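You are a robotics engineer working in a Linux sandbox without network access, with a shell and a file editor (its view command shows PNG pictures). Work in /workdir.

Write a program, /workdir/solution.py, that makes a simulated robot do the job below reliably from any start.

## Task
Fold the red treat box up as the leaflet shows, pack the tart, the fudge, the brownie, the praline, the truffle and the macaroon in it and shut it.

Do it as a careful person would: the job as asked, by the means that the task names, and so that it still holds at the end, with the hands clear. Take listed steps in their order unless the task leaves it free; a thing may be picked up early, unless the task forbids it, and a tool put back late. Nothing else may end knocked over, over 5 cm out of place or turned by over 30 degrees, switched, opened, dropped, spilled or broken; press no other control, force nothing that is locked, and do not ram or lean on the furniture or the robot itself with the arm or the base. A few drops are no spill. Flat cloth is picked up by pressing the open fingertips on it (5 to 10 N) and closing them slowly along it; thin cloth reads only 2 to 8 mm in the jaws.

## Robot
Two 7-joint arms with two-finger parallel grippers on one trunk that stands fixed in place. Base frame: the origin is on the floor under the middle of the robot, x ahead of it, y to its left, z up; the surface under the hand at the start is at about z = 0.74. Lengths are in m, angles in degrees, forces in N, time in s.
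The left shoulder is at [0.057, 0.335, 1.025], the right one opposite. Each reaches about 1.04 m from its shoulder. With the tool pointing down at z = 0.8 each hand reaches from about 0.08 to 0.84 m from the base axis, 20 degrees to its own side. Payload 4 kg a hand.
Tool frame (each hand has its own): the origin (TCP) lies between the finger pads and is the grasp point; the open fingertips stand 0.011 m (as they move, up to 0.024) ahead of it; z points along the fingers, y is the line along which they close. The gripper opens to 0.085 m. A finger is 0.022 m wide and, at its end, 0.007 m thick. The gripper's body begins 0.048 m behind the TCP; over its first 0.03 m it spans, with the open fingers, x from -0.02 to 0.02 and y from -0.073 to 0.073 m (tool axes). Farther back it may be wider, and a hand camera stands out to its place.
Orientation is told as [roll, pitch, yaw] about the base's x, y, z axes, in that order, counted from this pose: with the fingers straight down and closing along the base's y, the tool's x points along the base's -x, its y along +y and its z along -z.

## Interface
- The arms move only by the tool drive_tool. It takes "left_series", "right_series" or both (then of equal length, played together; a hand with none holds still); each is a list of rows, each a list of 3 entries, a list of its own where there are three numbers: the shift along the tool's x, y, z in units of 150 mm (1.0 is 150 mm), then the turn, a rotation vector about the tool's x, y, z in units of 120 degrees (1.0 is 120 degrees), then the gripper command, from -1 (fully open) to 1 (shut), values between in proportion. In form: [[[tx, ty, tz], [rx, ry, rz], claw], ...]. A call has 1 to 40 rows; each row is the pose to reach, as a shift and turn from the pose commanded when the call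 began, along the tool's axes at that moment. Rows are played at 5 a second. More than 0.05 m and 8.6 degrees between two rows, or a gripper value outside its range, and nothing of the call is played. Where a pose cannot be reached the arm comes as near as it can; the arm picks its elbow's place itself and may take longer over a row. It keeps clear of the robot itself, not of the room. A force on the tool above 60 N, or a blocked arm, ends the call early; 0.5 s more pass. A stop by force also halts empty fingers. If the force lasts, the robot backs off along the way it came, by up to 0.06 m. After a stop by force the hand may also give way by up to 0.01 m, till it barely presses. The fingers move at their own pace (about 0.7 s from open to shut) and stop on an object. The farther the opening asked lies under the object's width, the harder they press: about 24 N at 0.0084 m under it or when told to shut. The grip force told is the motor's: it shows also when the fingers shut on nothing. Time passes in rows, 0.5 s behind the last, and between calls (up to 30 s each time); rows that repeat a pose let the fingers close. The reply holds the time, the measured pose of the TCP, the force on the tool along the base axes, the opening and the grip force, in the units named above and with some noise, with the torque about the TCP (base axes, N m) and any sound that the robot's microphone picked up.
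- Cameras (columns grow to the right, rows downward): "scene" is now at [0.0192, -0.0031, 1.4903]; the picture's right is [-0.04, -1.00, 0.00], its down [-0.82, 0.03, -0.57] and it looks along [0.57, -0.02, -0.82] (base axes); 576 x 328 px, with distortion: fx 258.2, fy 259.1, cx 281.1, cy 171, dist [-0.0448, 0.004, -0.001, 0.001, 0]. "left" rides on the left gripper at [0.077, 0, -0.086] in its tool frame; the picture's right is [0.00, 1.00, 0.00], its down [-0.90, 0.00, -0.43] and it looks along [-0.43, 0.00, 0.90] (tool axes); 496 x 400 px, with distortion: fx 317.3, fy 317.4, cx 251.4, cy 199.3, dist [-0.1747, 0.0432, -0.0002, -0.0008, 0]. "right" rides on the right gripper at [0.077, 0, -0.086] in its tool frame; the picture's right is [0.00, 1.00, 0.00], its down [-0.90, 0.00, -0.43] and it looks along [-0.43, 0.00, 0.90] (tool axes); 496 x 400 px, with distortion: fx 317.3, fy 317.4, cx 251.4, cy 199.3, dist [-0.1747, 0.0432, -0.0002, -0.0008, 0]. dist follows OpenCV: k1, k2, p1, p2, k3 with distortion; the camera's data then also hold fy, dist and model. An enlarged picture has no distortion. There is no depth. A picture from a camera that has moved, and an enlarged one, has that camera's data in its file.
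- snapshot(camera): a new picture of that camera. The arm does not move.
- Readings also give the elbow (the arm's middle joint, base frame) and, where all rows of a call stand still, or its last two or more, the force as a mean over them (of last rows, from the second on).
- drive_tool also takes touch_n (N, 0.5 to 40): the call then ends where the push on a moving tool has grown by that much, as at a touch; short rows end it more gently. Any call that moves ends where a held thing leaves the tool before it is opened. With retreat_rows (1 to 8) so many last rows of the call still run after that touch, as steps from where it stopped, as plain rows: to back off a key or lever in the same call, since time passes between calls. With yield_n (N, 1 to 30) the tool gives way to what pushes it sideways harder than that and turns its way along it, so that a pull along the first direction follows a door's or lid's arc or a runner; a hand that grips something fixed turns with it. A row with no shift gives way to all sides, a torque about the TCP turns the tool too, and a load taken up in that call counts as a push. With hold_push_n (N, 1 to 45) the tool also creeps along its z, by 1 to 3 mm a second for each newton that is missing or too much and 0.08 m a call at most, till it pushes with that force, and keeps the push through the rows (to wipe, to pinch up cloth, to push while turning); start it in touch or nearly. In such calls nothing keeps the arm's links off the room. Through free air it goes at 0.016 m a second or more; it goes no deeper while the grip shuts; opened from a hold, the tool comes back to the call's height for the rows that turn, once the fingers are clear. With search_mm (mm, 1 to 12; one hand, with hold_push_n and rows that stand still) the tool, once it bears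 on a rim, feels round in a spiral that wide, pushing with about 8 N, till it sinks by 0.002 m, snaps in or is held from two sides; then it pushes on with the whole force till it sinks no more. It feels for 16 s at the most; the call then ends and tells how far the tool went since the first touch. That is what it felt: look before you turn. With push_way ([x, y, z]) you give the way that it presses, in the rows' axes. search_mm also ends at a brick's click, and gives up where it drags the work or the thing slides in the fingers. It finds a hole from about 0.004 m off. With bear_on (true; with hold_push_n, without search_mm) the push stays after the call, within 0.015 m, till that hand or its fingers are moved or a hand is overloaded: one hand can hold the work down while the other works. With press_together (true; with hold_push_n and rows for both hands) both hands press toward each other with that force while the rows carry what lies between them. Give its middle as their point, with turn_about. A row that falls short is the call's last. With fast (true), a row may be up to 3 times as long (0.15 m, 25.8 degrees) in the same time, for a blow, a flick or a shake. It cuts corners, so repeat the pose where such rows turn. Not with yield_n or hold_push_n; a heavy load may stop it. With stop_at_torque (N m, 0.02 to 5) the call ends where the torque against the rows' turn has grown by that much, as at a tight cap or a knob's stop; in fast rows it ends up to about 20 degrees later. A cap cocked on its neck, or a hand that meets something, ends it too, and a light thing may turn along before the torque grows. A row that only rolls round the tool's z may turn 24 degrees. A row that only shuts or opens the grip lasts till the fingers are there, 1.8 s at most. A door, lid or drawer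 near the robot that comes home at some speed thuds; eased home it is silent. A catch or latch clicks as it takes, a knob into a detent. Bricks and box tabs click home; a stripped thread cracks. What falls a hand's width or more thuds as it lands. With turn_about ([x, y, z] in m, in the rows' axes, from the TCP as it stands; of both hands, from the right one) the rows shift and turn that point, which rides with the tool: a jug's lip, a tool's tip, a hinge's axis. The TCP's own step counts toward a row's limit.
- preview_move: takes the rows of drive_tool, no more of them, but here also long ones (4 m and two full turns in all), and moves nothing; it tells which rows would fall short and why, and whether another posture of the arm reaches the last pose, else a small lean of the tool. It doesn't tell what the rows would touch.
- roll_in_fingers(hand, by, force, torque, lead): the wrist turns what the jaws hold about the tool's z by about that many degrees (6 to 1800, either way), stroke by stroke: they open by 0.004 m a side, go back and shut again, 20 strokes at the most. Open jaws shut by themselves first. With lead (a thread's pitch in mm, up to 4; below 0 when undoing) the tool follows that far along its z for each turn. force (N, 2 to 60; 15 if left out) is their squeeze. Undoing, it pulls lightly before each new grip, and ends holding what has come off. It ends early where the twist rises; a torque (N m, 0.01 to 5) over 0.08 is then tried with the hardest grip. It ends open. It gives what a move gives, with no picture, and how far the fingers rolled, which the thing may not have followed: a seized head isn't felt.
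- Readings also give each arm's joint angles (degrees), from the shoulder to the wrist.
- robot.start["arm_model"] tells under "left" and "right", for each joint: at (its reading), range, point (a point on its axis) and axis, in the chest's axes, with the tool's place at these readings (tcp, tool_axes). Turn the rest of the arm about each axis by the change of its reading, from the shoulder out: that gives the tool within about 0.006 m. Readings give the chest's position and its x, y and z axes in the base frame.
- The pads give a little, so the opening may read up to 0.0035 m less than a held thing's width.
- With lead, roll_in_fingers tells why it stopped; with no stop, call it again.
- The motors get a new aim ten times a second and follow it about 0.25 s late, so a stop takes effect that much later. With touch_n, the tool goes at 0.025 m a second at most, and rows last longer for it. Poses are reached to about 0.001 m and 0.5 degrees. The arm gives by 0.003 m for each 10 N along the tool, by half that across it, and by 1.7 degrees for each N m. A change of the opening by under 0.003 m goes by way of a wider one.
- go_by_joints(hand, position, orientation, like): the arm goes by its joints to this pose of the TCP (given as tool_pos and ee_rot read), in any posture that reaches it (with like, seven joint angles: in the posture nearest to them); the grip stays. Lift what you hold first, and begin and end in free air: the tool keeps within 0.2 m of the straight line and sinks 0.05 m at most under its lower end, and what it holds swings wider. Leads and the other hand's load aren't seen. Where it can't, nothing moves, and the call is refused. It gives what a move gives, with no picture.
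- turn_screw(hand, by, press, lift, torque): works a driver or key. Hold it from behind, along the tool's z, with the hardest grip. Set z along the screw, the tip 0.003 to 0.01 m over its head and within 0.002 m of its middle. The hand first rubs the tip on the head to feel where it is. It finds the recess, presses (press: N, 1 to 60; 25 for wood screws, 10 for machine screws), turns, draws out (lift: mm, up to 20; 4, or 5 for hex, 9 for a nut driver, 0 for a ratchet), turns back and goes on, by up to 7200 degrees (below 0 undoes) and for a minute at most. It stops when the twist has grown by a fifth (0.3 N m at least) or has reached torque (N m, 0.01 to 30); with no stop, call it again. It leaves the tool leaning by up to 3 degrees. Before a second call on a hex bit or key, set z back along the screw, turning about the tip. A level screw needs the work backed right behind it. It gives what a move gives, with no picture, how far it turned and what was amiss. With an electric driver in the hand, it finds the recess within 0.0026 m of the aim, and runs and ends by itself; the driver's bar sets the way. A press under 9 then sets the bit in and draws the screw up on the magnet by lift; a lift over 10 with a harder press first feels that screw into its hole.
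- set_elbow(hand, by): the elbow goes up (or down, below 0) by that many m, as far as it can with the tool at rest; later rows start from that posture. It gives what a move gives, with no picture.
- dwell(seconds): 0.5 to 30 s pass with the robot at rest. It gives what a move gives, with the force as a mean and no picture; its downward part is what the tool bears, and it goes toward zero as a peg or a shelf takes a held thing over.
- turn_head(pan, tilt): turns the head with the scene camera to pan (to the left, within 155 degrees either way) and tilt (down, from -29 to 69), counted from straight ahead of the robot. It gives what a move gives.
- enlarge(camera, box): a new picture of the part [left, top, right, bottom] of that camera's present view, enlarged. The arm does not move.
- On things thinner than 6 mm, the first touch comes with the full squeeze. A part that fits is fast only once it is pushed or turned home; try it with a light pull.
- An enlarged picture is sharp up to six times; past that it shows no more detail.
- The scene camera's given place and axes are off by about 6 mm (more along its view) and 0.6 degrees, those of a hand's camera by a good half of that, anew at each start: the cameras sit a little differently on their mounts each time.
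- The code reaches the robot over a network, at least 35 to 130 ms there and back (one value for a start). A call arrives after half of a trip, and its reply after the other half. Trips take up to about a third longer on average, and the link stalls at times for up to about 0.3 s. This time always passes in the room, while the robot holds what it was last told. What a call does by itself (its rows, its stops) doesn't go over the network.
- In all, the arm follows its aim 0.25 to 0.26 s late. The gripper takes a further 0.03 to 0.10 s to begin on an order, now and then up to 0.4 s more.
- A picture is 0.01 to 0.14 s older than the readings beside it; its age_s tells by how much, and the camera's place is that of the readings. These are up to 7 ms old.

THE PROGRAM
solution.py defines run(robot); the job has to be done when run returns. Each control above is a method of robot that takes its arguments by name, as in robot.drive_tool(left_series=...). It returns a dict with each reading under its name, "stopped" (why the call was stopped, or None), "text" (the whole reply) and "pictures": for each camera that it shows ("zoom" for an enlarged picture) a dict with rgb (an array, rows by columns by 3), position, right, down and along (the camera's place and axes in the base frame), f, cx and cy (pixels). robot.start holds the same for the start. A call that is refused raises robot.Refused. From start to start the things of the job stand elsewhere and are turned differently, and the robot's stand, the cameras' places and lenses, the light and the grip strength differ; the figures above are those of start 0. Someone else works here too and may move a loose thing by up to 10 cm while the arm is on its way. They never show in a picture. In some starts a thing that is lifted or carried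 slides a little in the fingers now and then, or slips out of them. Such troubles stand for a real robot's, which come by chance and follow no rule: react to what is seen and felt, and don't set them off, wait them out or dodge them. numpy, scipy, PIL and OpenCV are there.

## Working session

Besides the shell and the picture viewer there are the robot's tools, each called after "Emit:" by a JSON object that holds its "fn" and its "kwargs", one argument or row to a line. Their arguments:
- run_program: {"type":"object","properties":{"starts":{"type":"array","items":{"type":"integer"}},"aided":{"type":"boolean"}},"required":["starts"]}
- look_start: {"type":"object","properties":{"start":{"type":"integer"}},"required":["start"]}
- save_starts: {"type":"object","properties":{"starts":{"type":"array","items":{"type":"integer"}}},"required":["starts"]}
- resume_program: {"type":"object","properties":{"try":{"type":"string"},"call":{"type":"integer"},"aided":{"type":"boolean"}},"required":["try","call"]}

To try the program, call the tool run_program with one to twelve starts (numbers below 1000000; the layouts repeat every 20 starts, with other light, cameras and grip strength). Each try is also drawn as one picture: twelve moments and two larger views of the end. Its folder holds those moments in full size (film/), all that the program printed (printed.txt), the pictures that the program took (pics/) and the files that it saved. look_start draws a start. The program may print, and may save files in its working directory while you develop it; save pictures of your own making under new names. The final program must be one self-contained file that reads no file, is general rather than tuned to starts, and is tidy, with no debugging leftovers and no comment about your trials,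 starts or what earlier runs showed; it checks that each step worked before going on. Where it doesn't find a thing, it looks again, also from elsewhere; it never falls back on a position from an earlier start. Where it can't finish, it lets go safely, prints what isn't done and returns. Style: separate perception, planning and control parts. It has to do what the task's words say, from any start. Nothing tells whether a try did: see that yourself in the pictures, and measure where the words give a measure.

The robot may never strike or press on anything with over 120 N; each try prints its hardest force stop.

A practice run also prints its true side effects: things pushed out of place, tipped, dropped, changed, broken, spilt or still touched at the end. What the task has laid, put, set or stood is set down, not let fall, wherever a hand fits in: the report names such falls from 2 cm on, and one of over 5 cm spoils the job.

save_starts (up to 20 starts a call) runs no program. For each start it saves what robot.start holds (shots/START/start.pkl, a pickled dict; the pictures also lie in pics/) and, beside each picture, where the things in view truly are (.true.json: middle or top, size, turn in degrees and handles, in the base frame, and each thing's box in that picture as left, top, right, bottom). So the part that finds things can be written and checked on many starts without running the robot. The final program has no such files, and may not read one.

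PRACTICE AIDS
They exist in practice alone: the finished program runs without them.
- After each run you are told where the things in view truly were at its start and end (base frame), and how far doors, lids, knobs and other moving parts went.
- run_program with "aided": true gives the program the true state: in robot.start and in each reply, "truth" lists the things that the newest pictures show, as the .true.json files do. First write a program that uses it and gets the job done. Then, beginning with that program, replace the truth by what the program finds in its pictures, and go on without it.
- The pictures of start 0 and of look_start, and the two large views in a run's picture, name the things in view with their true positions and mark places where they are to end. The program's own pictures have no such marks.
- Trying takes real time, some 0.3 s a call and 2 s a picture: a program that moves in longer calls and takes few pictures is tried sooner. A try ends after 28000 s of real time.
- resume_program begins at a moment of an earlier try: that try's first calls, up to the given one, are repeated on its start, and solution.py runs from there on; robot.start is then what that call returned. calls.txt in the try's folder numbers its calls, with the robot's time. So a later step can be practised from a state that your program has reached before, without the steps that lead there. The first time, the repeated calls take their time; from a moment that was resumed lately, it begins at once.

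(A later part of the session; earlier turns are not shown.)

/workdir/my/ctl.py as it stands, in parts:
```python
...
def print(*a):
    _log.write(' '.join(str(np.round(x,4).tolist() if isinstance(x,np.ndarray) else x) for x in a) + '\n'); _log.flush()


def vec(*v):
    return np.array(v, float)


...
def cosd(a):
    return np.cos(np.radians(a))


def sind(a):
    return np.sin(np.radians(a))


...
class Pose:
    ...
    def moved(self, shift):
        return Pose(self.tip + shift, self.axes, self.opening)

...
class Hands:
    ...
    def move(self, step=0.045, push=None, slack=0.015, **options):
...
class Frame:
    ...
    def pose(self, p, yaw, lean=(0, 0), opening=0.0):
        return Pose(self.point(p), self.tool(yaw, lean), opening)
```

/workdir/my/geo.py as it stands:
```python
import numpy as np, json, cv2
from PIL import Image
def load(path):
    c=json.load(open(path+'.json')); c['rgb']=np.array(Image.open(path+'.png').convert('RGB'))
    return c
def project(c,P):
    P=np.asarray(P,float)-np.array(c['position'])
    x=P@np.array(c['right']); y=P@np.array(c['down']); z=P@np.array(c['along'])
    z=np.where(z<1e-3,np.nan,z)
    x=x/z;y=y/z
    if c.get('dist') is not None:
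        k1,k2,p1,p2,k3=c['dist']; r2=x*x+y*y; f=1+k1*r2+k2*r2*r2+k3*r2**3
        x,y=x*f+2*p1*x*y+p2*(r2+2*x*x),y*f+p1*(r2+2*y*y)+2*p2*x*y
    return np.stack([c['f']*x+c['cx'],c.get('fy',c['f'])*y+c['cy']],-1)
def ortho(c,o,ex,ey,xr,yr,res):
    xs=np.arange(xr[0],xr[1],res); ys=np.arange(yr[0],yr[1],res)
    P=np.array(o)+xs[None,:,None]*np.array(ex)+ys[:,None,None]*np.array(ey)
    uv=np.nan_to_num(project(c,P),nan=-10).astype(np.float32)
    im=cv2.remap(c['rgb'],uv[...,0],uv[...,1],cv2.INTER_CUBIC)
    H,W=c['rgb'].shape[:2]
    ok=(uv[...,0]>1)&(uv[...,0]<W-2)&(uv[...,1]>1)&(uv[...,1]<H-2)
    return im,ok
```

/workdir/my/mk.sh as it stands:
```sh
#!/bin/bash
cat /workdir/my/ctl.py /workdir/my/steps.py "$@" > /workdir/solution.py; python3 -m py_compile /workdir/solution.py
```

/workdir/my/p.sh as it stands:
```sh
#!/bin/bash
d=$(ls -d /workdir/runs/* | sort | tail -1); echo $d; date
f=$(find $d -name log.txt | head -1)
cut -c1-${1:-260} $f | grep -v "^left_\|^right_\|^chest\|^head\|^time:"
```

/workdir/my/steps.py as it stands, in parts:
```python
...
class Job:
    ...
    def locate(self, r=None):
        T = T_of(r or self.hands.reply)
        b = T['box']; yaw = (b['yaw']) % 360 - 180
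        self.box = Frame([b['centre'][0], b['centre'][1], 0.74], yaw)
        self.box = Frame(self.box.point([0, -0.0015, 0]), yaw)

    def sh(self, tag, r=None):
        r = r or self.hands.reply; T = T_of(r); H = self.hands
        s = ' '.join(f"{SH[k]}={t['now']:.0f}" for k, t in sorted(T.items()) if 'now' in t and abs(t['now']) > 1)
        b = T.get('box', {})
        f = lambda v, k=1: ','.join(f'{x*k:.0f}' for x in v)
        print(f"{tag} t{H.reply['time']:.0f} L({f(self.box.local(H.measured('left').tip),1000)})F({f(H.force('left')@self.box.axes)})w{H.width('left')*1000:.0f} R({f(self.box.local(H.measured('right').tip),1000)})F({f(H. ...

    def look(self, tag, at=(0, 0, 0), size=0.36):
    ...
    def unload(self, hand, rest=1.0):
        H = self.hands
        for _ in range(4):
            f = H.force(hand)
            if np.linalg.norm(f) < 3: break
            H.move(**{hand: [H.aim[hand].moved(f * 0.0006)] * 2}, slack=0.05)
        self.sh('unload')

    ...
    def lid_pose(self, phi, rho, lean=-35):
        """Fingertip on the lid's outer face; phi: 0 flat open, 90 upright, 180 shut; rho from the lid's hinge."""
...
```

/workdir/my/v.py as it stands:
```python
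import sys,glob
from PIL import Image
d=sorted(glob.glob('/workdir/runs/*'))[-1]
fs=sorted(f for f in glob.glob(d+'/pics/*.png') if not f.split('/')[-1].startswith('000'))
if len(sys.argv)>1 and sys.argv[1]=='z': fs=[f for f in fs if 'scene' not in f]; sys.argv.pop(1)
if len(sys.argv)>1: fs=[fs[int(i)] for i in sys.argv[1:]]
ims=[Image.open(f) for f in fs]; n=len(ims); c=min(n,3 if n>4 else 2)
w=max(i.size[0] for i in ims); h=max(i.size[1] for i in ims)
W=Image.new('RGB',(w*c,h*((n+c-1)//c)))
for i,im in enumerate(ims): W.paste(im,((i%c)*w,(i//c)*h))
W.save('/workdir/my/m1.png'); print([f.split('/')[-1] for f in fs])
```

```bash
cd /workdir
cat > my/r7.py <<'E'
def run(robot):
    J = Job(robot); H = J.hands; box = J.box
    H.move(right=[J.lid_pose(p, r) for p, r in ((100, 0.12), (92, 0.158), (80, 0.158), (65, 0.158))]); J.sh('back')
    def corner(phi):
        c = vec(0, -0.0965 - 0.2385 * cosd(phi), 0.0015 + 0.2385 * sind(phi))
        return J.box.pose(c + 0.025 * vec(0, sind(35), -cosd(35)) + 0.0125 * vec(0, -cosd(35), -sind(35)), 90, (0, -35))
    H.move(right=[corner(p) for p in (58, 48, 38, 30)]); J.sh('back')
    J.unload('left'); J.locate(); box = J.box
    H.move(left=[box.pose([0, 0.025, 0.03], 180, (0, 15)), box.pose([0, 0.055, 0.075], 180, (0, 25)), box.pose([0, 0.125, 0.075], 180, (0, 30)), box.pose([0, 0.115, 0.04], 180, (0, 30)), box.pose([0, 0.107, 0.04], 180, (0, 30))]); J.sh('L out')
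    H.move(right=[corner(p) for p in (38, 48, 58)] + [J.lid_pose(p, 0.158) for p in (65, 75, 85)]); J.sh('raise')
    H.move(right=[J.lid_pose(p, r) for p, r in ((95, 0.14), (105, 0.11), (115, 0.085))]); J.sh('over')
    for p, r in ((124, 0.075), (133, 0.07), (142, 0.06), (150, 0.055), (158, 0.05)):
        H.move(right=[J.lid_pose(p, r)] * 2); J.sh(f'over {p}')
    J.look('lid', (0, 0, 0.07), 0.3)
    H.move(left=[box.pose([0, 0.13, 0.045], 180, (0, 25)), box.pose([0, 0.125, 0.066], 180, (0, 25))]); J.sh('L up')
    for y in (0.105, 0.095, 0.087):
        H.move(left=[box.pose([0, y, 0.066], 180, (0, 25))] * 2); J.sh(f'tuck {y}')
    J.look('tuck', (0, 0.03, 0.07), 0.3)
    for p in (164, 168, 172):
        H.move(right=[J.lid_pose(p, 0.05)] * 2); J.sh(f'over {p}')
    H.move(left=[box.pose([0, 0.10, 0.068], 180, (0, 25)), box.pose([0, 0.16, 0.08], 180, (0, 25))]); J.sh('L out')
    H.move(right=[J.lid_pose(174, 0.10), J.lid_pose(180, 0.15), J.lid_pose(181, 0.15)]); J.sh('shut')
    H.reply = robot.dwell(seconds=6); J.sh('dwell')
    H.move(right=[J.lid_pose(175, 0.15), J.lid_pose(170, 0.15), H.aim['right'].moved([0, -0.1, 0.1])]); J.sh('R off')
    H.reply = robot.dwell(seconds=4); J.sh('dwell')
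    J.look('end', (0, 0, 0.05), 0.3)
E
my/mk.sh my/r7.py
```

```text
(no output)
```

Emit:
{"fn": "resume_program", "kwargs": {
  "try": "035_start17",
  "call": 147,
  "aided": true
}}

```text
start 17: the program ran to its end; ended at 320 s after 28 calls; force stops 0; side effects: none; picture: runs/037_start17/film.png
truly, at the start (base frame, m): red treat box middle [0.527, -0.206, 0.741], turned -180.0 degrees; tart middle [0.404, 0.087, 0.749], turned 153.0 degrees; red treat box inside top [0.527, -0.208, 0.743], turned -180.0 degrees; fudge middle [0.56, 0.177, 0.749], turned -145.0 degrees; brownie middle [0.401, 0.225, 0.749], turned -163.0 degrees; praline middle [0.539, 0.277, 0.748], turned 130.0 degrees; truffle middle [0.619, 0.058, 0.753], turned -115.0 degrees; macaroon middle [0.625, 0.31, 0.752], turned 7.0 degrees; red treat box front wall middle [0.527, -0.082, 0.741], turned to -0.0 degrees (shut 90.0, open 0.0); red treat box wall top middle [0.527, -0.051, 0.741], turned to -0.0 degrees (shut 90.0, open 0.0); red treat box right side middle [0.408, -0.207, 0.741], turned to 0.0 degrees (shut 90.0, open 0.0); red treat box right front ear middle [0.408, -0.084, 0.741], turned to -0.0 degrees (shut 90.0, open 0.0); red treat box left side middle [0.647, -0.206, 0.741], turned to 0.0 degrees (shut 90.0, open 0.0); red treat box inner wall middle [0.526, -0.021, 0.741], turned to -0.0 degrees (shut 90.0, open 0.0); red treat box left front ear middle [0.646, -0.083, 0.741], turned to -0.0 degrees (shut 90.0, open 0.0); red treat box back wall middle [0.528, -0.331, 0.741], turned to -0.0 degrees (shut 90.0, open 0.0)
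truly, at the end (base frame, m): red treat box middle [0.522, 0.002, 0.741], turned -179.0 degrees; tart middle [0.404, 0.087, 0.749], turned 153.0 degrees; red treat box inside top [0.522, 0.0, 0.743], turned -179.0 degrees; fudge middle [0.56, 0.177, 0.749], turned -145.0 degrees; brownie middle [0.401, 0.225, 0.749], turned -163.0 degrees; praline middle [0.539, 0.277, 0.748], turned 130.0 degrees; truffle middle [0.631, 0.089, 0.753], turned -169.0 degrees; macaroon middle [0.625, 0.31, 0.752], turned 7.0 degrees; red treat box wall top middle [0.521, 0.096, 0.797], turned to 81.2 degrees (shut 90.0, open 0.0); red treat box inner wall middle [0.521, 0.092, 0.77], turned to 98.0 degrees (shut 90.0, open 0.0); red treat box lid flap middle [0.521, 0.088, 0.767], turned to 88.6 degrees (shut 90.0, open 0.0); red treat box front wall middle [0.521, 0.099, 0.769], turned to 89.6 degrees (shut 90.0, open 0.0); red treat box lid middle [0.522, -0.003, 0.793], turned to 91.7 degrees (shut 90.0, open 0.0); red treat box left front ear middle [0.583, 0.097, 0.769], turned to 89.6 degrees (shut 90.0, open 0.0); red treat box left lid wing middle [0.61, 0.002, 0.771], turned to 88.1 degrees (shut 90.0, open 0.0); red treat box right lid wing middle [0.434, -0.001, 0.771], turned to 88.1 degrees (shut 90.0, open 0.0)
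truly, parts that move: red treat box front wall turns from 90 (shut) to 0 (open) degrees: -0 at the start, -0 to 89.6 on the way, 89.6 at the end; red treat box wall top turns from 90 (shut) to 0 (open) degrees: -0 at the start, -0 to 81.3 on the way, 81.2 at the end; red treat box right side turns from 90 (shut) to 0 (open) degrees: 0 at the start, 0 to 88.8 on the way, 88.8 at the end; red treat box right front ear turns from 90 (shut) to 0 (open) degrees: -0 at the start, -0 to 89.6 on the way, 89.6 at the end; red treat box left side turns from 90 (shut) to 0 (open) degrees: 0 at the start, 0 to 89.5 on the way, 89.5 at the end; red treat box inner wall turns from 90 (shut) to 0 (open) degrees: -0 at the start, -0 to 98 on the way, 98 at the end; red treat box left front ear turns from 90 (shut) to 0 (open) degrees: -0 at the start, -0 to 89.6 on the way, 89.6 at the end; red treat box back wall turns from 90 (shut) to 0 (open) degrees: -0 at the start, -0 to 90.5 on the way, 90.5 at the end
```

```bash
cd /workdir && sh my/p.sh | sed 's/[lr]fe=[0-9]* //g; s/fw=[0-9]* //; s/iw=[0-9]* //; s/ls=89 //; s/rs=89 //; s/wt=8[0-9] //'; python3 my/v.py z
```

```text
/workdir/runs/037_start17
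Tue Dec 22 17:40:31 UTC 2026
back t281 L(2,21,3)F(-2,2,19)w0 R(0,-198,190)F(1,-1,1)w0 | lid=10 flap=78 | box(0,0,1) -179.0 0
back t283 L(2,21,3)F(-1,2,18)w0 R(0,-298,95)F(-0,-0,-0)w0 | lid=6 flap=78 | box(0,0,1) -179.0 0
unload t285 L(-1,25,4)F(0,-2,2)w0 R(0,-299,95)F(-0,-0,-0)w0 | lid=5 flap=78 | box(-2,1,1) -179.0 0
L out t287 L(2,107,40)F(0,1,0)w0 R(2,-300,94)F(-1,-1,-0)w0 | lw=85 lid=5 flap=78 rw=83 | box(0,0,1) -179.0 0
raise t290 L(1,107,40)F(-0,2,-0)w0 R(-1,-125,212)F(0,-0,-0)w0 | lw=85 lid=12 flap=78 rw=83 | box(0,0,3) -179.0 1
over t292 L(1,107,40)F(-0,1,0)w0 R(1,-69,137)F(1,-1,-0)w0 | lw=85 lid=22 flap=78 rw=83 | box(0,1,2) -179.0 0
over 124 t293 L(1,107,40)F(-0,1,0)w0 R(-1,-59,122)F(-0,-1,1)w0 | bw=90 lw=85 lid=32 rw=83 | box(0,1,1) -179.0 0
over 133 t294 L(1,107,40)F(-1,1,1)w0 R(0,-51,111)F(-0,-2,2)w0 | bw=90 lw=85 lid=41 rw=83 | box(1,1,1) -179.0 0
over 142 t295 L(1,107,40)F(0,1,0)w0 R(-1,-51,95)F(-0,-1,4)w0 | bw=90 lw=86 lid=50 rw=86 | box(1,1,1) -179.0 0
over 150 t296 L(1,107,40)F(0,2,1)w0 R(0,-49,87)F(-1,-1,4)w0 | bw=90 lid=57 flap=78 rbe=94 | box(1,1,1) -179.0 0
over 158 t297 L(1,107,40)F(0,0,-0)w0 R(1,-51,80)F(0,0,4)w0 | bw=90 lid=64 flap=78 rbe=94 | box(1,1,1) -179.0 0
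LOOK lid t297 L(1,107,40)F(0,0,-0)w0 R(1,-51,80)F(0,0,4)w0 | bw=90 lid=64 flap=78 rbe=94 | box(1,1,1) -179.0 0
L up t298 L(-0,124,65)F(0,-1,1)w0 R(1,-51,80)F(-0,-0,5)w0 | bw=90 lid=64 flap=78 rbe=94 | box(1,1,1) -179.0 0
tuck 0.105 t299 L(-0,105,66)F(0,1,-1)w0 R(1,-51,80)F(1,0,4)w0 | bw=90 lid=64 flap=78 rbe=94 | box(1,1,1) -179.0 0
tuck 0.095 t300 L(0,95,66)F(-1,0,-2)w0 R(1,-52,80)F(-0,-1,6)w0 | bw=90 lid=64 flap=86 rbe=94 | box(1,1,1) -179.0 0
tuck 0.087 t301 L(-0,87,66)F(1,1,-0)w0 R(1,-52,81)F(0,-2,6)w0 | bw=90 lid=62 flap=96 rbe=94 | box(1,1,1) -179.0 0
LOOK tuck t301 L(-0,87,66)F(1,1,-0)w0 R(1,-52,81)F(0,-2,6)w0 | bw=90 lid=62 flap=96 rbe=94 | box(1,1,1) -179.0 0
over 164 t302 L(-0,88,66)F(1,2,-1)w0 R(1,-52,81)F(-1,-3,15)w0 | bw=90 lid=63 flap=96 rbe=94 | box(1,1,1) -179.0 0
over 168 t303 L(-0,88,66)F(-0,2,-2)w0 R(1,-50,72)F(0,-3,14)w0 | bw=90 lid=75 flap=117 rbe=94 | box(1,1,1) -179.0 0
over 172 t304 L(-0,88,66)F(0,3,-3)w0 R(1,-49,72)F(-1,-5,16)w0 | bw=90 lid=76 flap=117 rbe=94 | box(1,1,1) -179.0 0
L out t305 L(-1,160,82)F(-0,1,1)w0 R(-1,-47,66)F(1,-2,5)w0 | bw=90 lbe=90 lid=86 flap=94 rbe=94 rw=88 | box(-1,3,1) -179.0 0
shut t307 L(-1,160,82)F(-0,-0,-1)w0 R(-2,55,62)F(-2,-5,16)w0 | bw=90 lbe=90 lid=92 flap=89 rbe=94 | box(-1,104,1) -179.0 0
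dwell t314 L(-1,160,82)F(0,0,-0)w0 R(-2,56,62)F(-0,-3,15)w0 | bw=90 lbe=90 lid=92 flap=89 rbe=94 | box(-1,105,1) -179.0 0
R off t315 L(-0,160,81)F(0,-0,-1)w0 R(-5,-43,154)F(0,0,-0)w0 | lw=88 lid=92 flap=89 rw=88 | box(-2,104,1) -179.0 0
dwell t320 L(-0,160,81)F(-1,0,-0)w0 R(-5,-43,154)F(1,-1,0)w0 | lw=88 lid=92 flap=89 rw=88 | box(-2,104,1) -179.0 0
LOOK end t320 L(-0,160,81)F(-1,0,-0)w0 R(-5,-43,154)F(1,-1,0)w0 | lw=88 ls=90 lid=92 flap=89 rw=88 | box(-2,104,1) -179.0 0
['208_zoom.png', '213_zoom.png', '223_zoom.png']
```

View /workdir/my/m1.png

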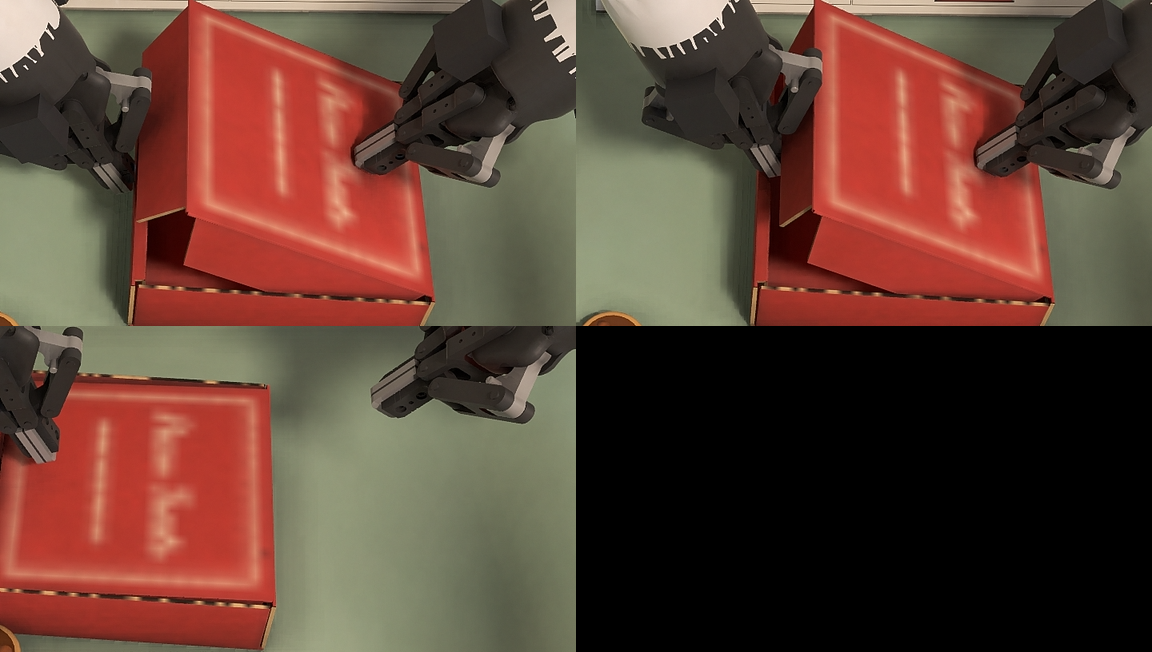

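```bash
cd /workdir
python3 - <<'E'
import json,glob,numpy as np
for s in range(20):
    T={}
    for c in ('scene','left','right'):
        for t in json.load(open(f'shots/{s}/pics/000_{c}.true.json'))['things']: T[t['name']]=t
    b=T.get('red treat box')
    print(s, b and (b['centre'][:2], b['yaw']%360-180), {k[:3]:tuple(v['centre'][:2]) for k,v in T.items() if not k.startswith('red')})
E
```

```text
0 ([0.538, -0.167], -32.0) {'tar': (0.471, 0.069), 'fud': (0.694, 0.139), 'bro': (0.454, 0.295), 'pra': (0.533, 0.162), 'tru': (0.615, 0.271), 'mac': (0.462, 0.179)}
1 ([0.593, -0.315], -46.0) {'tar': (0.579, -0.024), 'fud': (0.484, -0.03), 'bro': (0.601, 0.083), 'pra': (0.525, 0.28), 'tru': (0.72, 0.012), 'mac': (0.687, 0.158)}
2 ([0.438, -0.171], -20.0) {'tar': (0.612, 0.185), 'fud': (0.543, 0.307), 'bro': (0.453, 0.15), 'pra': (0.466, 0.233), 'tru': (0.519, 0.098), 'mac': (0.653, 0.094), 'box': (0.778, -0.207)}
3 ([0.548, -0.241], -25.0) {'tar': (0.509, 0.318), 'fud': (0.434, 0.185), 'bro': (0.426, 0.322), 'pra': (0.623, 0.183), 'tru': (0.466, 0.045), 'mac': (0.57, 0.085)}
4 ([0.539, -0.223], -23.0) {'tar': (0.503, 0.116), 'fud': (0.469, 0.205), 'bro': (0.612, 0.124), 'pra': (0.691, 0.165), 'tru': (0.542, 0.362), 'mac': (0.714, 0.051)}
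5 ([0.502, -0.241], -3.0) {'tar': (0.335, 0.106), 'fud': (0.632, 0.06), 'bro': (0.449, 0.076), 'pra': (0.47, 0.18), 'tru': (0.37, 0.173), 'mac': (0.557, 0.216), 'box': (0.8, -0.138)}
6 ([0.477, -0.211], 11.0) {'tar': (0.417, 0.244), 'fud': (0.506, 0.313), 'bro': (0.352, 0.078), 'pra': (0.417, 0.157), 'tru': (0.613, 0.078), 'mac': (0.522, 0.115)}
7 ([0.392, -0.073], -8.0) {'tar': (0.493, 0.206), 'fud': (0.359, 0.362), 'bro': (0.243, 0.082), 'pra': (0.385, 0.229), 'tru': (0.584, 0.225), 'mac': (0.283, 0.174), 'box': (0.711, -0.097)}
8 ([0.524, -0.184], 6.0) {'tar': (0.533, 0.26), 'fud': (0.635, 0.168), 'bro': (0.495, 0.184), 'pra': (0.745, 0.172), 'tru': (0.654, 0.067), 'mac': (0.711, 0.276)}
9 ([0.506, -0.067], -5.0) {'tar': (0.437, 0.217), 'fud': (0.276, 0.125), 'bro': (0.524, 0.392), 'pra': (0.553, 0.217), 'tru': (0.462, 0.323), 'mac': (0.309, 0.271)}
10 ([0.45, -0.132], -9.0) {'tar': (0.591, 0.328), 'fud': (0.522, 0.253), 'bro': (0.602, 0.048), 'pra': (0.507, 0.136), 'tru': (0.709, 0.222), 'mac': (0.631, 0.144)}
11 ([0.469, -0.21], 1.0) {'tar': (0.474, 0.209), 'fud': (0.548, 0.266), 'bro': (0.519, 0.113), 'pra': (0.344, 0.115), 'tru': (0.393, 0.221), 'mac': (0.6, 0.045)}
12 ([0.507, -0.091], -28.0) {'tar': (0.516, 0.359), 'fud': (0.674, 0.292), 'bro': (0.608, 0.174), 'pra': (0.44, 0.22), 'tru': (0.734, 0.188), 'mac': (0.422, 0.339)}
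13 ([0.416, -0.112], 17.0) {'tar': (0.362, 0.128), 'fud': (0.394, 0.351), 'bro': (0.332, 0.207), 'pra': (0.455, 0.156), 'tru': (0.527, 0.245), 'mac': (0.541, 0.163)}
14 ([0.404, -0.222], 9.0) {'tar': (0.553, 0.09), 'fud': (0.326, 0.269), 'bro': (0.441, 0.135), 'pra': (0.315, 0.196), 'tru': (0.564, 0.168), 'mac': (0.35, 0.069), 'box': (0.806, -0.233)}
15 ([0.467, -0.317], -3.0) {'tar': (0.311, 0.116), 'fud': (0.425, -0.021), 'bro': (0.334, 0.256), 'pra': (0.446, 0.192), 'tru': (0.655, 0.101), 'mac': (0.64, 0.003), 'box': (0.714, -0.35)}
16 ([0.562, -0.22], -18.0) {'tar': (0.368, 0.104), 'fud': (0.384, -0.058), 'bro': (0.493, 0.031), 'pra': (0.528, 0.202), 'tru': (0.549, 0.091), 'mac': (0.645, 0.111)}
17 ([0.527, -0.206], 0.0) {'tar': (0.404, 0.087), 'fud': (0.56, 0.177), 'bro': (0.401, 0.225), 'pra': (0.539, 0.277), 'tru': (0.619, 0.058), 'mac': (0.625, 0.31)}
18 ([0.605, -0.155], 7.0) {'tar': (0.768, 0.087), 'fud': (0.638, 0.176), 'bro': (0.629, 0.271), 'pra': (0.463, 0.261), 'tru': (0.567, 0.155), 'mac': (0.485, 0.104)}
19 ([0.45, -0.196], 5.0) {'tar': (0.289, 0.074), 'fud': (0.551, 0.22), 'bro': (0.433, 0.107), 'pra': (0.347, 0.179), 'tru': (0.259, 0.207), 'mac': (0.377, 0.265)}
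```

```bash
cd /workdir && cat > my/o1.py <<'E'
import sys; sys.path.insert(0,'my')
from geo import *
ims=[]
for s in range(20):
    c=load(f'shots/{s}/pics/000_scene')
    im,ok=ortho(c,(0,0,.74),(0,-1,0),(-1,0,0),(-.7,.9),(-1.05,-.05),.004)
    im=np.ascontiguousarray(im)
    for x in (.2,.4,.6,.8): cv2.line(im,(0,int((1.05-x)/.004)),(6,int((1.05-x)/.004)),(255,255,0),1)
    for y in (-.6,-.4,-.2,0,.2,.4): cv2.line(im,(int((.7-y)/.004),0),(int((.7-y)/.004),6),(255,255,0),1)
    cv2.putText(im,str(s),(10,22),0,.7,(0,255,255),2); ims.append(im)
W=np.vstack([np.hstack(ims[i*4:i*4+4]) for i in range(5)])
Image.fromarray(W).save('my/m1.png'); print(W.shape)
E
python3 my/o1.py; python3 - <<'E'
import json,pickle
for s in (2,7):
  for c in ('scene','left','right'):
    for t in json.load(open(f'/workdir/shots/{s}/pics/000_{c}.true.json'))['things']:
        if t['name'].startswith('box'): print(s,c,t)
S=pickle.load(open('/workdir/shots/17/start.pkl','rb')); print(S.keys()); print(json.dumps(S['arm_model']['left'],default=lambda a:a.tolist())); print({k:(v if k!='rgb' else v.shape) for k,v in S['pictures']['left'].items()})
E
```

```text
(1250, 1600, 3)
2 scene {'name': 'box leaflet', 'centre': [0.778, -0.207, 0.873], 'size': [0.42, 0.193, 0.265], 'yaw': -75.0, 'tilt': 0, 'foot_top_z': [0.74, 1.005], 'box': [302, 22, 449, 136]}
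2 left {'name': 'box leaflet', 'centre': [0.778, -0.207, 0.873], 'size': [0.42, 0.193, 0.265], 'yaw': -75.0, 'tilt': 0, 'foot_top_z': [0.74, 1.005], 'box': [-15, 188, 58, 308]}
2 right {'name': 'box leaflet', 'centre': [0.778, -0.207, 0.873], 'size': [0.42, 0.193, 0.265], 'yaw': -75.0, 'tilt': 0, 'foot_top_z': [0.74, 1.005], 'box': [12, 211, 367, 415]}
7 scene {'name': 'box leaflet', 'centre': [0.711, -0.097, 0.873], 'size': [0.42, 0.193, 0.265], 'yaw': -86.0, 'tilt': 0, 'foot_top_z': [0.74, 1.005], 'box': [289, 29, 440, 136]}
7 left {'name': 'box leaflet', 'centre': [0.711, -0.097, 0.873], 'size': [0.42, 0.193, 0.265], 'yaw': -86.0, 'tilt': 0, 'foot_top_z': [0.74, 1.005], 'box': [-15, 228, 126, 414]}
7 right {'name': 'box leaflet', 'centre': [0.711, -0.097, 0.873], 'size': [0.42, 0.193, 0.265], 'yaw': -86.0, 'tilt': 0, 'foot_top_z': [0.74, 1.005], 'box': [27, 231, 398, 413]}
dict_keys(['stopped', 'text', 'time', 'left_tool_pos', 'left_ee_rot', 'left_force', 'left_wrist_torque', 'left_gripper_width', 'left_grip_force', 'left_joint angles', 'left_elbow', 'right_tool_pos', 'right_ee_rot', 'right_force', 'right_wrist_torque', 'right_gripper_width', 'right_grip_force', 'right_joint angles', 'right_elbow', 'chest position', 'chest axes', 'head pan, tilt', 'pictures', 'arm_model'])
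{"at": [-15.28, 19.71, -35.25, 85.17, 11.45, 78.74, 159.4], "range": [[-175.0, 175.0], [-126.0, 126.0], [-175.0, 175.0], [2.0, 145.0], [-175.0, 175.0], [-117.0, 117.0], [-175.0, 175.0]], "point": [[0.06, 0.33, -0.1284], [0.0586, 0.3352, 0.0], [0.1253, 0.36, 0.1981], [0.1918, 0.3728, 0.3974], [0.3812, 0.2948, 0.3579], [0.4783, 0.2581, 0.3373], [0.4783, 0.2579, 0.1698]], "axis": [[0.0, 0.0, -1.0], [-0.2635, 0.9647, 0.0], [0.3253, 0.0888, 0.9414], [0.309, 0.931, -0.1946], [0.9179, -0.3454, -0.1951], [0.3522, 0.9359, 0.0001], [0.0001, 0.0, -1.0]], "slides": [false, false, false, false, false, false, false], "tcp": [0.4783, 0.2579, 0.0278], "tool_axes": [[-1.0, 0.0004, -0.0001], [0.0004, 1.0, 0.0], [0.0001, 0.0, -1.0]]}
{'position': array([0.4017, 0.2591, 1.1375]), 'right': array([ 0.0015,  1.    , -0.0016]), 'down': array([ 9.032e-01, -7.000e-04,  4.292e-01]), 'along': array([ 0.4292, -0.002 , -0.9032]), 'f': 317.3, 'cx': 251.4, 'cy': 199.3, 'fy': 317.4, 'dist': array([-0.1747,  0.0432, -0.0002, -0.0008,  0.    ]), 'model': 'radial', 'age_s': 0.048, 'rgb': (400, 496, 3)}
```

View /workdir/my/m1.png

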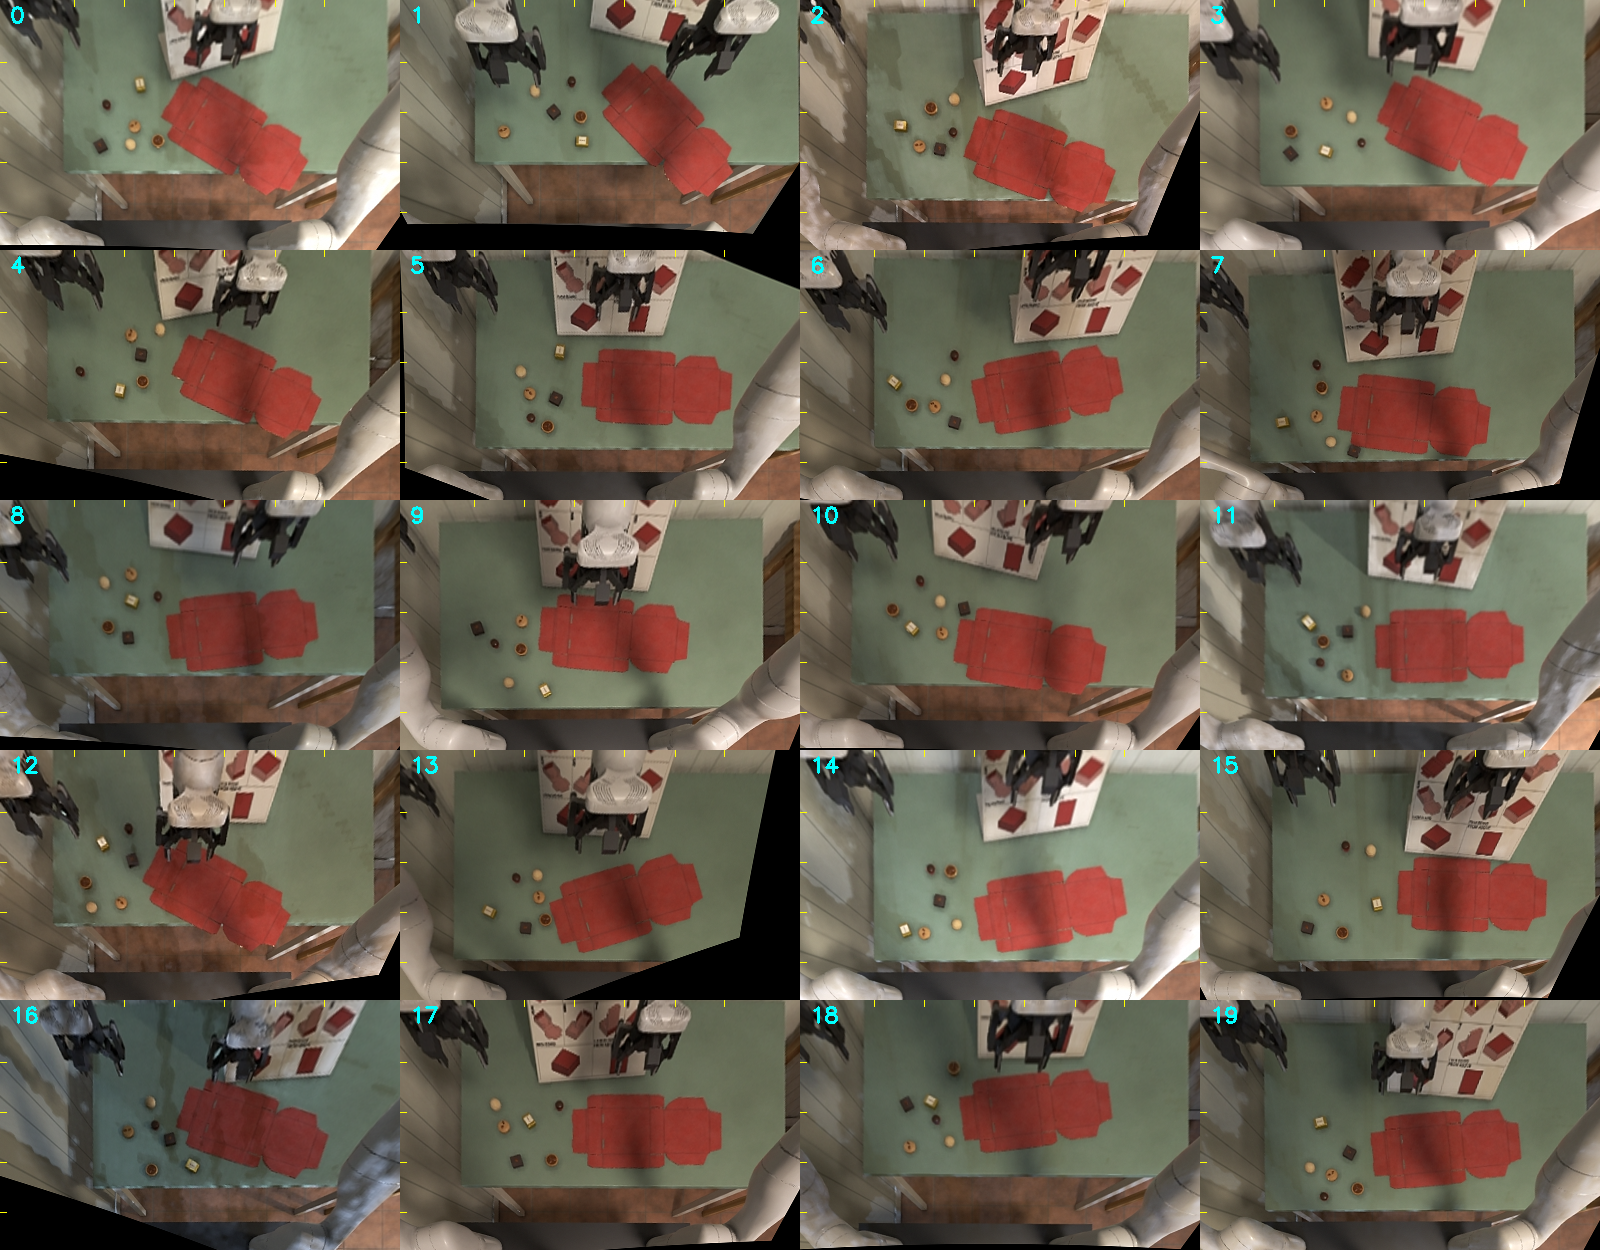

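```bash
mkdir -p /workdir/src && cd /workdir
cat > src/a_geometry.py <<'E'
"""Fold a roll-end treat box, pack six treats in it and shut it.

Parts: geometry and the model of the box; perception; planning; control; the job's steps.
Box axes: origin under the middle of the floor, y towards the front wall, z up.
"""
import cv2
import numpy as np
from scipy.optimize import least_squares, linear_sum_assignment
from scipy.spatial.transform import Rotation

# ======================================================================================
# Geometry
# ======================================================================================

UP = np.array([0.0, 0.0, 1.0])
TOOL_DOWN = np.diag([-1.0, 1.0, -1.0])
SHOULDER = {"left": np.array([0.057, 0.335, 1.025]), "right": np.array([0.057, -0.335, 1.025])}
ROUGH_TABLE_HEIGHT = 0.74
MAX_OPENING = 0.085
HALF_FINGER = 0.011
WRIST_TO_TCP = 0.3095
WRIST_REACH = 0.705


class Failure(Exception):
    """A step did not work."""


def vec(*v):
    return np.array(v, float)


def norm(v):
    return float(np.linalg.norm(v))


def unit(v):
    return np.asarray(v, float) / norm(v)


def cosd(a):
    return np.cos(np.radians(a))


def sind(a):
    return np.sin(np.radians(a))


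def wrap(degrees, period=360):
    return (degrees + period / 2) % period - period / 2


def turn(axis, degrees):
    return cv2.Rodrigues(unit(axis) * np.radians(degrees))[0]


def tip_reach(opening):
    """How far the fingertips stand ahead of the TCP."""
    return float(np.interp(opening, [0, 0.02, 0.04, 0.06, 0.075, 0.085],
                           [0.024, 0.0236, 0.0222, 0.0188, 0.0148, 0.011]))


class Pose:
    """A hand's pose, told by the point midway between its fingertips."""

    def __init__(self, tip, axes, opening=0.0):
        self.tip, self.axes, self.opening = np.asarray(tip, float), axes, opening

    @property
    def tcp(self):
        return self.tip - self.axes[:, 2] * tip_reach(self.opening)

    @property
    def wrist(self):
        return self.tcp - self.axes[:, 2] * WRIST_TO_TCP

    def moved(self, shift):
        return Pose(self.tip + shift, self.axes, self.opening)

    def at_height(self, z):
        return self.moved(UP * (z - self.tip[2]))

    def opened(self, opening):
        return Pose(self.tip, self.axes, opening)


class Frame:
    """A place and heading on the table."""

    def __init__(self, origin, yaw):
        self.origin, self.yaw, self.axes = np.asarray(origin, float), float(yaw), turn(UP, yaw)

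    def point(self, p):
        return self.origin + self.way(p)

    def way(self, d):
        return np.asarray(d, float) @ self.axes.T

    def local(self, p):
        return (np.asarray(p, float) - self.origin) @ self.axes

    def tool(self, yaw, lean=(0, 0)):
        """Tool axes: fingers down, turned by yaw, the wrist leaning so many degrees towards x and y."""
        tilt = cv2.Rodrigues(np.radians([-lean[1], lean[0], 0.0]))[0]
        return self.axes @ tilt @ turn(UP, yaw) @ TOOL_DOWN

    def pose(self, p, yaw=180, lean=(0, 0), opening=0.0):
        return Pose(self.point(p), self.tool(yaw, lean), opening)

    def towards(self, other, share):
        return Frame(self.origin + (other.origin - self.origin) * share,
                     self.yaw + wrap(other.yaw - self.yaw) * share)

E
cat > src/d_control.py <<'E'

# ======================================================================================
# Control
# ======================================================================================

class Hands:
    """Drives the arms along lists of poses and keeps their latest readings."""

    def __init__(self, robot):
        self.robot, self.reply = robot, robot.start
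        self.aim = {}
        for hand in SHOULDER:
            width = self.width(hand)
            self.aim[hand] = self.measured(hand, 0.0 if width < 0.012 else min(width, MAX_OPENING))

    def width(self, hand):
        return self.reply[hand + "_gripper_width"]

    def force(self, hand):
        return np.array(self.reply[hand + "_force"])

    def heard(self, sound):
        return sum(line.count(sound) for line in self.reply["text"].splitlines() if line.startswith("heard"))

    def measured(self, hand, opening):
        axes = Rotation.from_euler("xyz", self.reply[hand + "_ee_rot"], degrees=True).as_matrix() @ TOOL_DOWN
        return Pose(np.array(self.reply[hand + "_tool_pos"]) + axes[:, 2] * tip_reach(opening), axes, opening)

    def _steps(self, hand, way, step):
        a, steps = self.aim[hand], []
        for b in way:
            spin = Rotation.from_matrix(a.axes.T @ b.axes).as_rotvec()
            length = max(norm(b.tip - a.tip), norm(b.tcp - a.tcp))
            only_rolls = length < 1e-5 and norm(spin[:2]) < 1e-5
            count = max(1, int(np.ceil(max(length / step, np.degrees(norm(spin)) / (22 if only_rolls else 8.3)))))
            for t in np.arange(1, count + 1) / count:
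                steps.append(Pose(a.tip + (b.tip - a.tip) * t, a.axes @ Rotation.from_rotvec(spin * t).as_matrix(),
                                  a.opening + (b.opening - a.opening) * t))
            a = b
        return steps

    def _rows(self, hand, poses):
        a = self.aim[hand]
        return [[(a.axes.T @ (p.tcp - a.tcp) / 0.15).tolist(),
                 (np.degrees(Rotation.from_matrix(a.axes.T @ p.axes).as_rotvec()) / 120).tolist(),
                 float(np.clip(1 - 2 * p.opening / MAX_OPENING, -1, 1))] for p in poses]

    def move(self, step=0.045, push=None, slack=0.015, **options):
        """Take the hands named left= and right= through their poses; tell whether the move was cut short.

        Poses count from where a hand is measured to be, so a load that it bears is carried along.
        push is a force to keep up on the way, slack how far a hand may end from its last pose.
        """
        ways = {hand: self._steps(hand, options.pop(hand), step) for hand in SHOULDER if hand in options}
        count = max(map(len, ways.values()))
        ways = {hand: way + way[-1:] * (count - len(way)) for hand, way in ways.items()}
        if push is not None:
            options.update(hold_push_n=norm(push), push_way=(unit(push) @ self.aim[next(iter(ways))].axes).tolist())
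        for first in range(0, count, 40):
            part = {hand: way[first:first + 40] for hand, way in ways.items()}
            rows = {hand + "_series": self._rows(hand, way) for hand, way in part.items()}
            try:
                self.reply = self.robot.drive_tool(**rows, **options)
            except self.robot.Refused as refusal:
                raise Failure("a move was refused: %s" % refusal)
            stopped = self.reply["stopped"]
            self._update({hand: way[-1] for hand, way in part.items()}, stopped)
            if stopped and "touch_n" not in options and "held thing left" not in stopped:
                raise Failure(stopped)
            if stopped:
                return True
            for hand, way in part.items():
                if push is None and norm(self.aim[hand].tip - way[-1].tip) > slack:
                    raise Failure("the %s hand did not get where it was sent" % hand)
        return False

    def _update(self, sent, stopped):
        for hand in SHOULDER:
            last = sent.get(hand, self.aim[hand])
            now = self.measured(hand, last.opening)
            astray = norm(now.axes - last.axes) > 0.04 and norm(self.force(hand)) < 2.5
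            self.aim[hand] = now if astray or (stopped and hand in sent) else Pose(now.tip, last.axes, last.opening)

    def call(self, control, **arguments):
        """Use one of the robot's controls that leave the tools where they are."""
        self.reply = getattr(self.robot, control)(**arguments)
        self._update({}, None)

    def settle(self, hand, pose, tolerance=0.001, tries=2, limit=25.0):
        """Bring a hand that gives way to a light load exactly to a pose."""
        for _ in range(tries):
            if norm(self.aim[hand].tip - pose.tip) > tolerance and norm(self.force(hand)) < limit:
                self.move(**{hand: [pose] * 2}, slack=0.03)

    def touch(self, hand, shift, force=2.0):
        """Move until the tool meets something; tell whether it did."""
        return self.move(**{hand: [self.aim[hand].moved(shift)]}, touch_n=force)

    def press(self, forces, tolerance=2.5, tries=4):
        """Bear on the work with these forces (by hand), making use of the arms' give."""
        for _ in range(tries):
            ways = {}
            for hand, force in forces.items():
                miss = force + self.force(hand)
                inward = unit((SHOULDER[hand] - self.aim[hand].tip) * vec(1, 1, 0))
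                if norm(miss) > tolerance:
                    shift = miss * GIVE - inward * miss[2] * GIVE * SPRAWL
                    ways[hand] = [self.aim[hand].moved(shift * share) for share in (0.35, 0.7, 1.0, 1.0)]
            if not ways:
                return
            self.move(**ways, slack=0.05)

E
sed -i 's/^WRIST_REACH = 0.705/WRIST_REACH = 0.705\nGIVE = 0.0006  # m that an arm gives for each N\nSPRAWL = 0.4  # share of that by which a hand that presses down strays away from its shoulder/' src/a_geometry.py
cat > src/dev.py <<'E'

# ---------------- dev only
_log = open('log.txt', 'w')
def log(*a):
    _log.write(' '.join(str(np.round(x,4).tolist() if isinstance(x,np.ndarray) else x) for x in a) + '\n'); _log.flush()
SH={'right side':'rs','left side':'ls','right front ear':'rfe','left front ear':'lfe','right back ear':'rbe','left back ear':'lbe','front wall':'fw','wall top':'wt','inner wall':'iw','back wall':'bw','lid':'lid','right lid wing':'rw','left lid wing':'lw','lid flap':'flap'}
def T_of(r): return {t['name'].replace('red treat box ','').replace('red treat ',''):t for t in r.get('truth',[])}
def fmt(v,k=1): return ','.join(f'{x*k:.0f}' for x in v)
E
cat > my/c1.py <<'E'
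import pickle
def run(robot):
    H = Hands(robot); keep = []
    b = T_of(robot.start)['box']; box = Frame([*b['centre'][:2], 0.74], b['yaw'] % 360 - 180); base = Frame([0, 0, 0.74], 0)
    def st(tag, r=None):
        b = T_of(r or H.reply).get('box', {})
        log(tag, H.reply['time'], *[f"{h[0]}({fmt(H.aim[h].tip,1000)})F({fmt(H.force(h))})J({fmt(H.reply[h+'_joint angles'])})" for h in SHOULDER], b.get('centre'), b.get('yaw'))
    def shot(*cams):
        for c in cams:
            r = robot.snapshot(camera=c); keep.append((c, r['pictures'][c], r.get('truth'), H.reply[c + '_tool_pos'] if c != 'scene' else None))
    H.move(left=[base.pose([0.40, 0.42, 0.27], 45), base.pose([0.36, 0.52, 0.27], 90)], right=[base.pose([0.40, -0.35, 0.27], -45), base.pose([0.36, -0.58, 0.27], -90)]); st('aside')
    H.call('turn_head', pan=-4, tilt=57); shot('scene')
    r = robot.enlarge(camera='scene', box=[110, 70, 470, 275]); keep.append(('scene', r['pictures']['zoom'], r.get('truth'), None))
    pl, pr = box.point([0, 0.12, 0.21]), box.point([0, -0.2, 0.21])
    H.move(left=[Pose(pl, base.tool(90))], right=[Pose(pr, base.tool(-90))]); st('over'); shot('left', 'right')
    H.move(left=[Pose(pl, base.tool(180))], right=[Pose(pr, base.tool(180))]); st('rolled')
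    for h in SHOULDER: H.call('set_elbow', hand=h, by=0.2)
    st('elbow'); shot('left', 'right')
    pl, pr = box.point([0, 0.15, 0.10]), box.point([0, -0.11, 0.10])
    H.move(left=[Pose(pl, base.tool(180, (-8, 12)))], right=[Pose(pr, base.tool(180, (-8, -12)))]); st('low'); shot('left', 'right')
    pickle.dump(keep, open('views.pkl', 'wb'))
    H.move(**{h: [H.aim[h].at_height(0.74 + 0.014)] for h in SHOULDER})
    for h in SHOULDER: H.touch(h, -UP * 0.015); st('touch ' + h); log(H.aim[h].tip, H.reply['text'][:200].replace('\n', ' '))
    H.press({h: -UP * 10 for h in SHOULDER}); st('press')
    goal = Frame([{0: .51, 1: .55, 7: .39, 16: .46}[min((0, 1, 7, 16), key=lambda s: abs({0: .538, 1: .593, 7: .392, 16: .562}[s] - box.origin[0]))], min(box.origin[1] - 0.02, -0.2), 0.74], 0)
    loc = {h: box.local(H.aim[h].tip) for h in SHOULDER}
    H.move(**{h: [Pose(box.towards(goal, t).point(loc[h]), H.aim[h].axes) for t in np.linspace(0, 1, 11)[1:]] for h in SHOULDER}, slack=0.04); st('dragged'); log(goal.origin)
    H.move(**{h: [H.aim[h].moved(UP * 0.01), H.aim[h].moved(UP * 0.1)] for h in SHOULDER}, slack=0.04); st('up', robot.snapshot(camera='scene'))
E
cat src/a_geometry.py src/d_control.py src/dev.py my/c1.py > solution.py; python3 -m py_compile solution.py
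```

```text
(no output)
```

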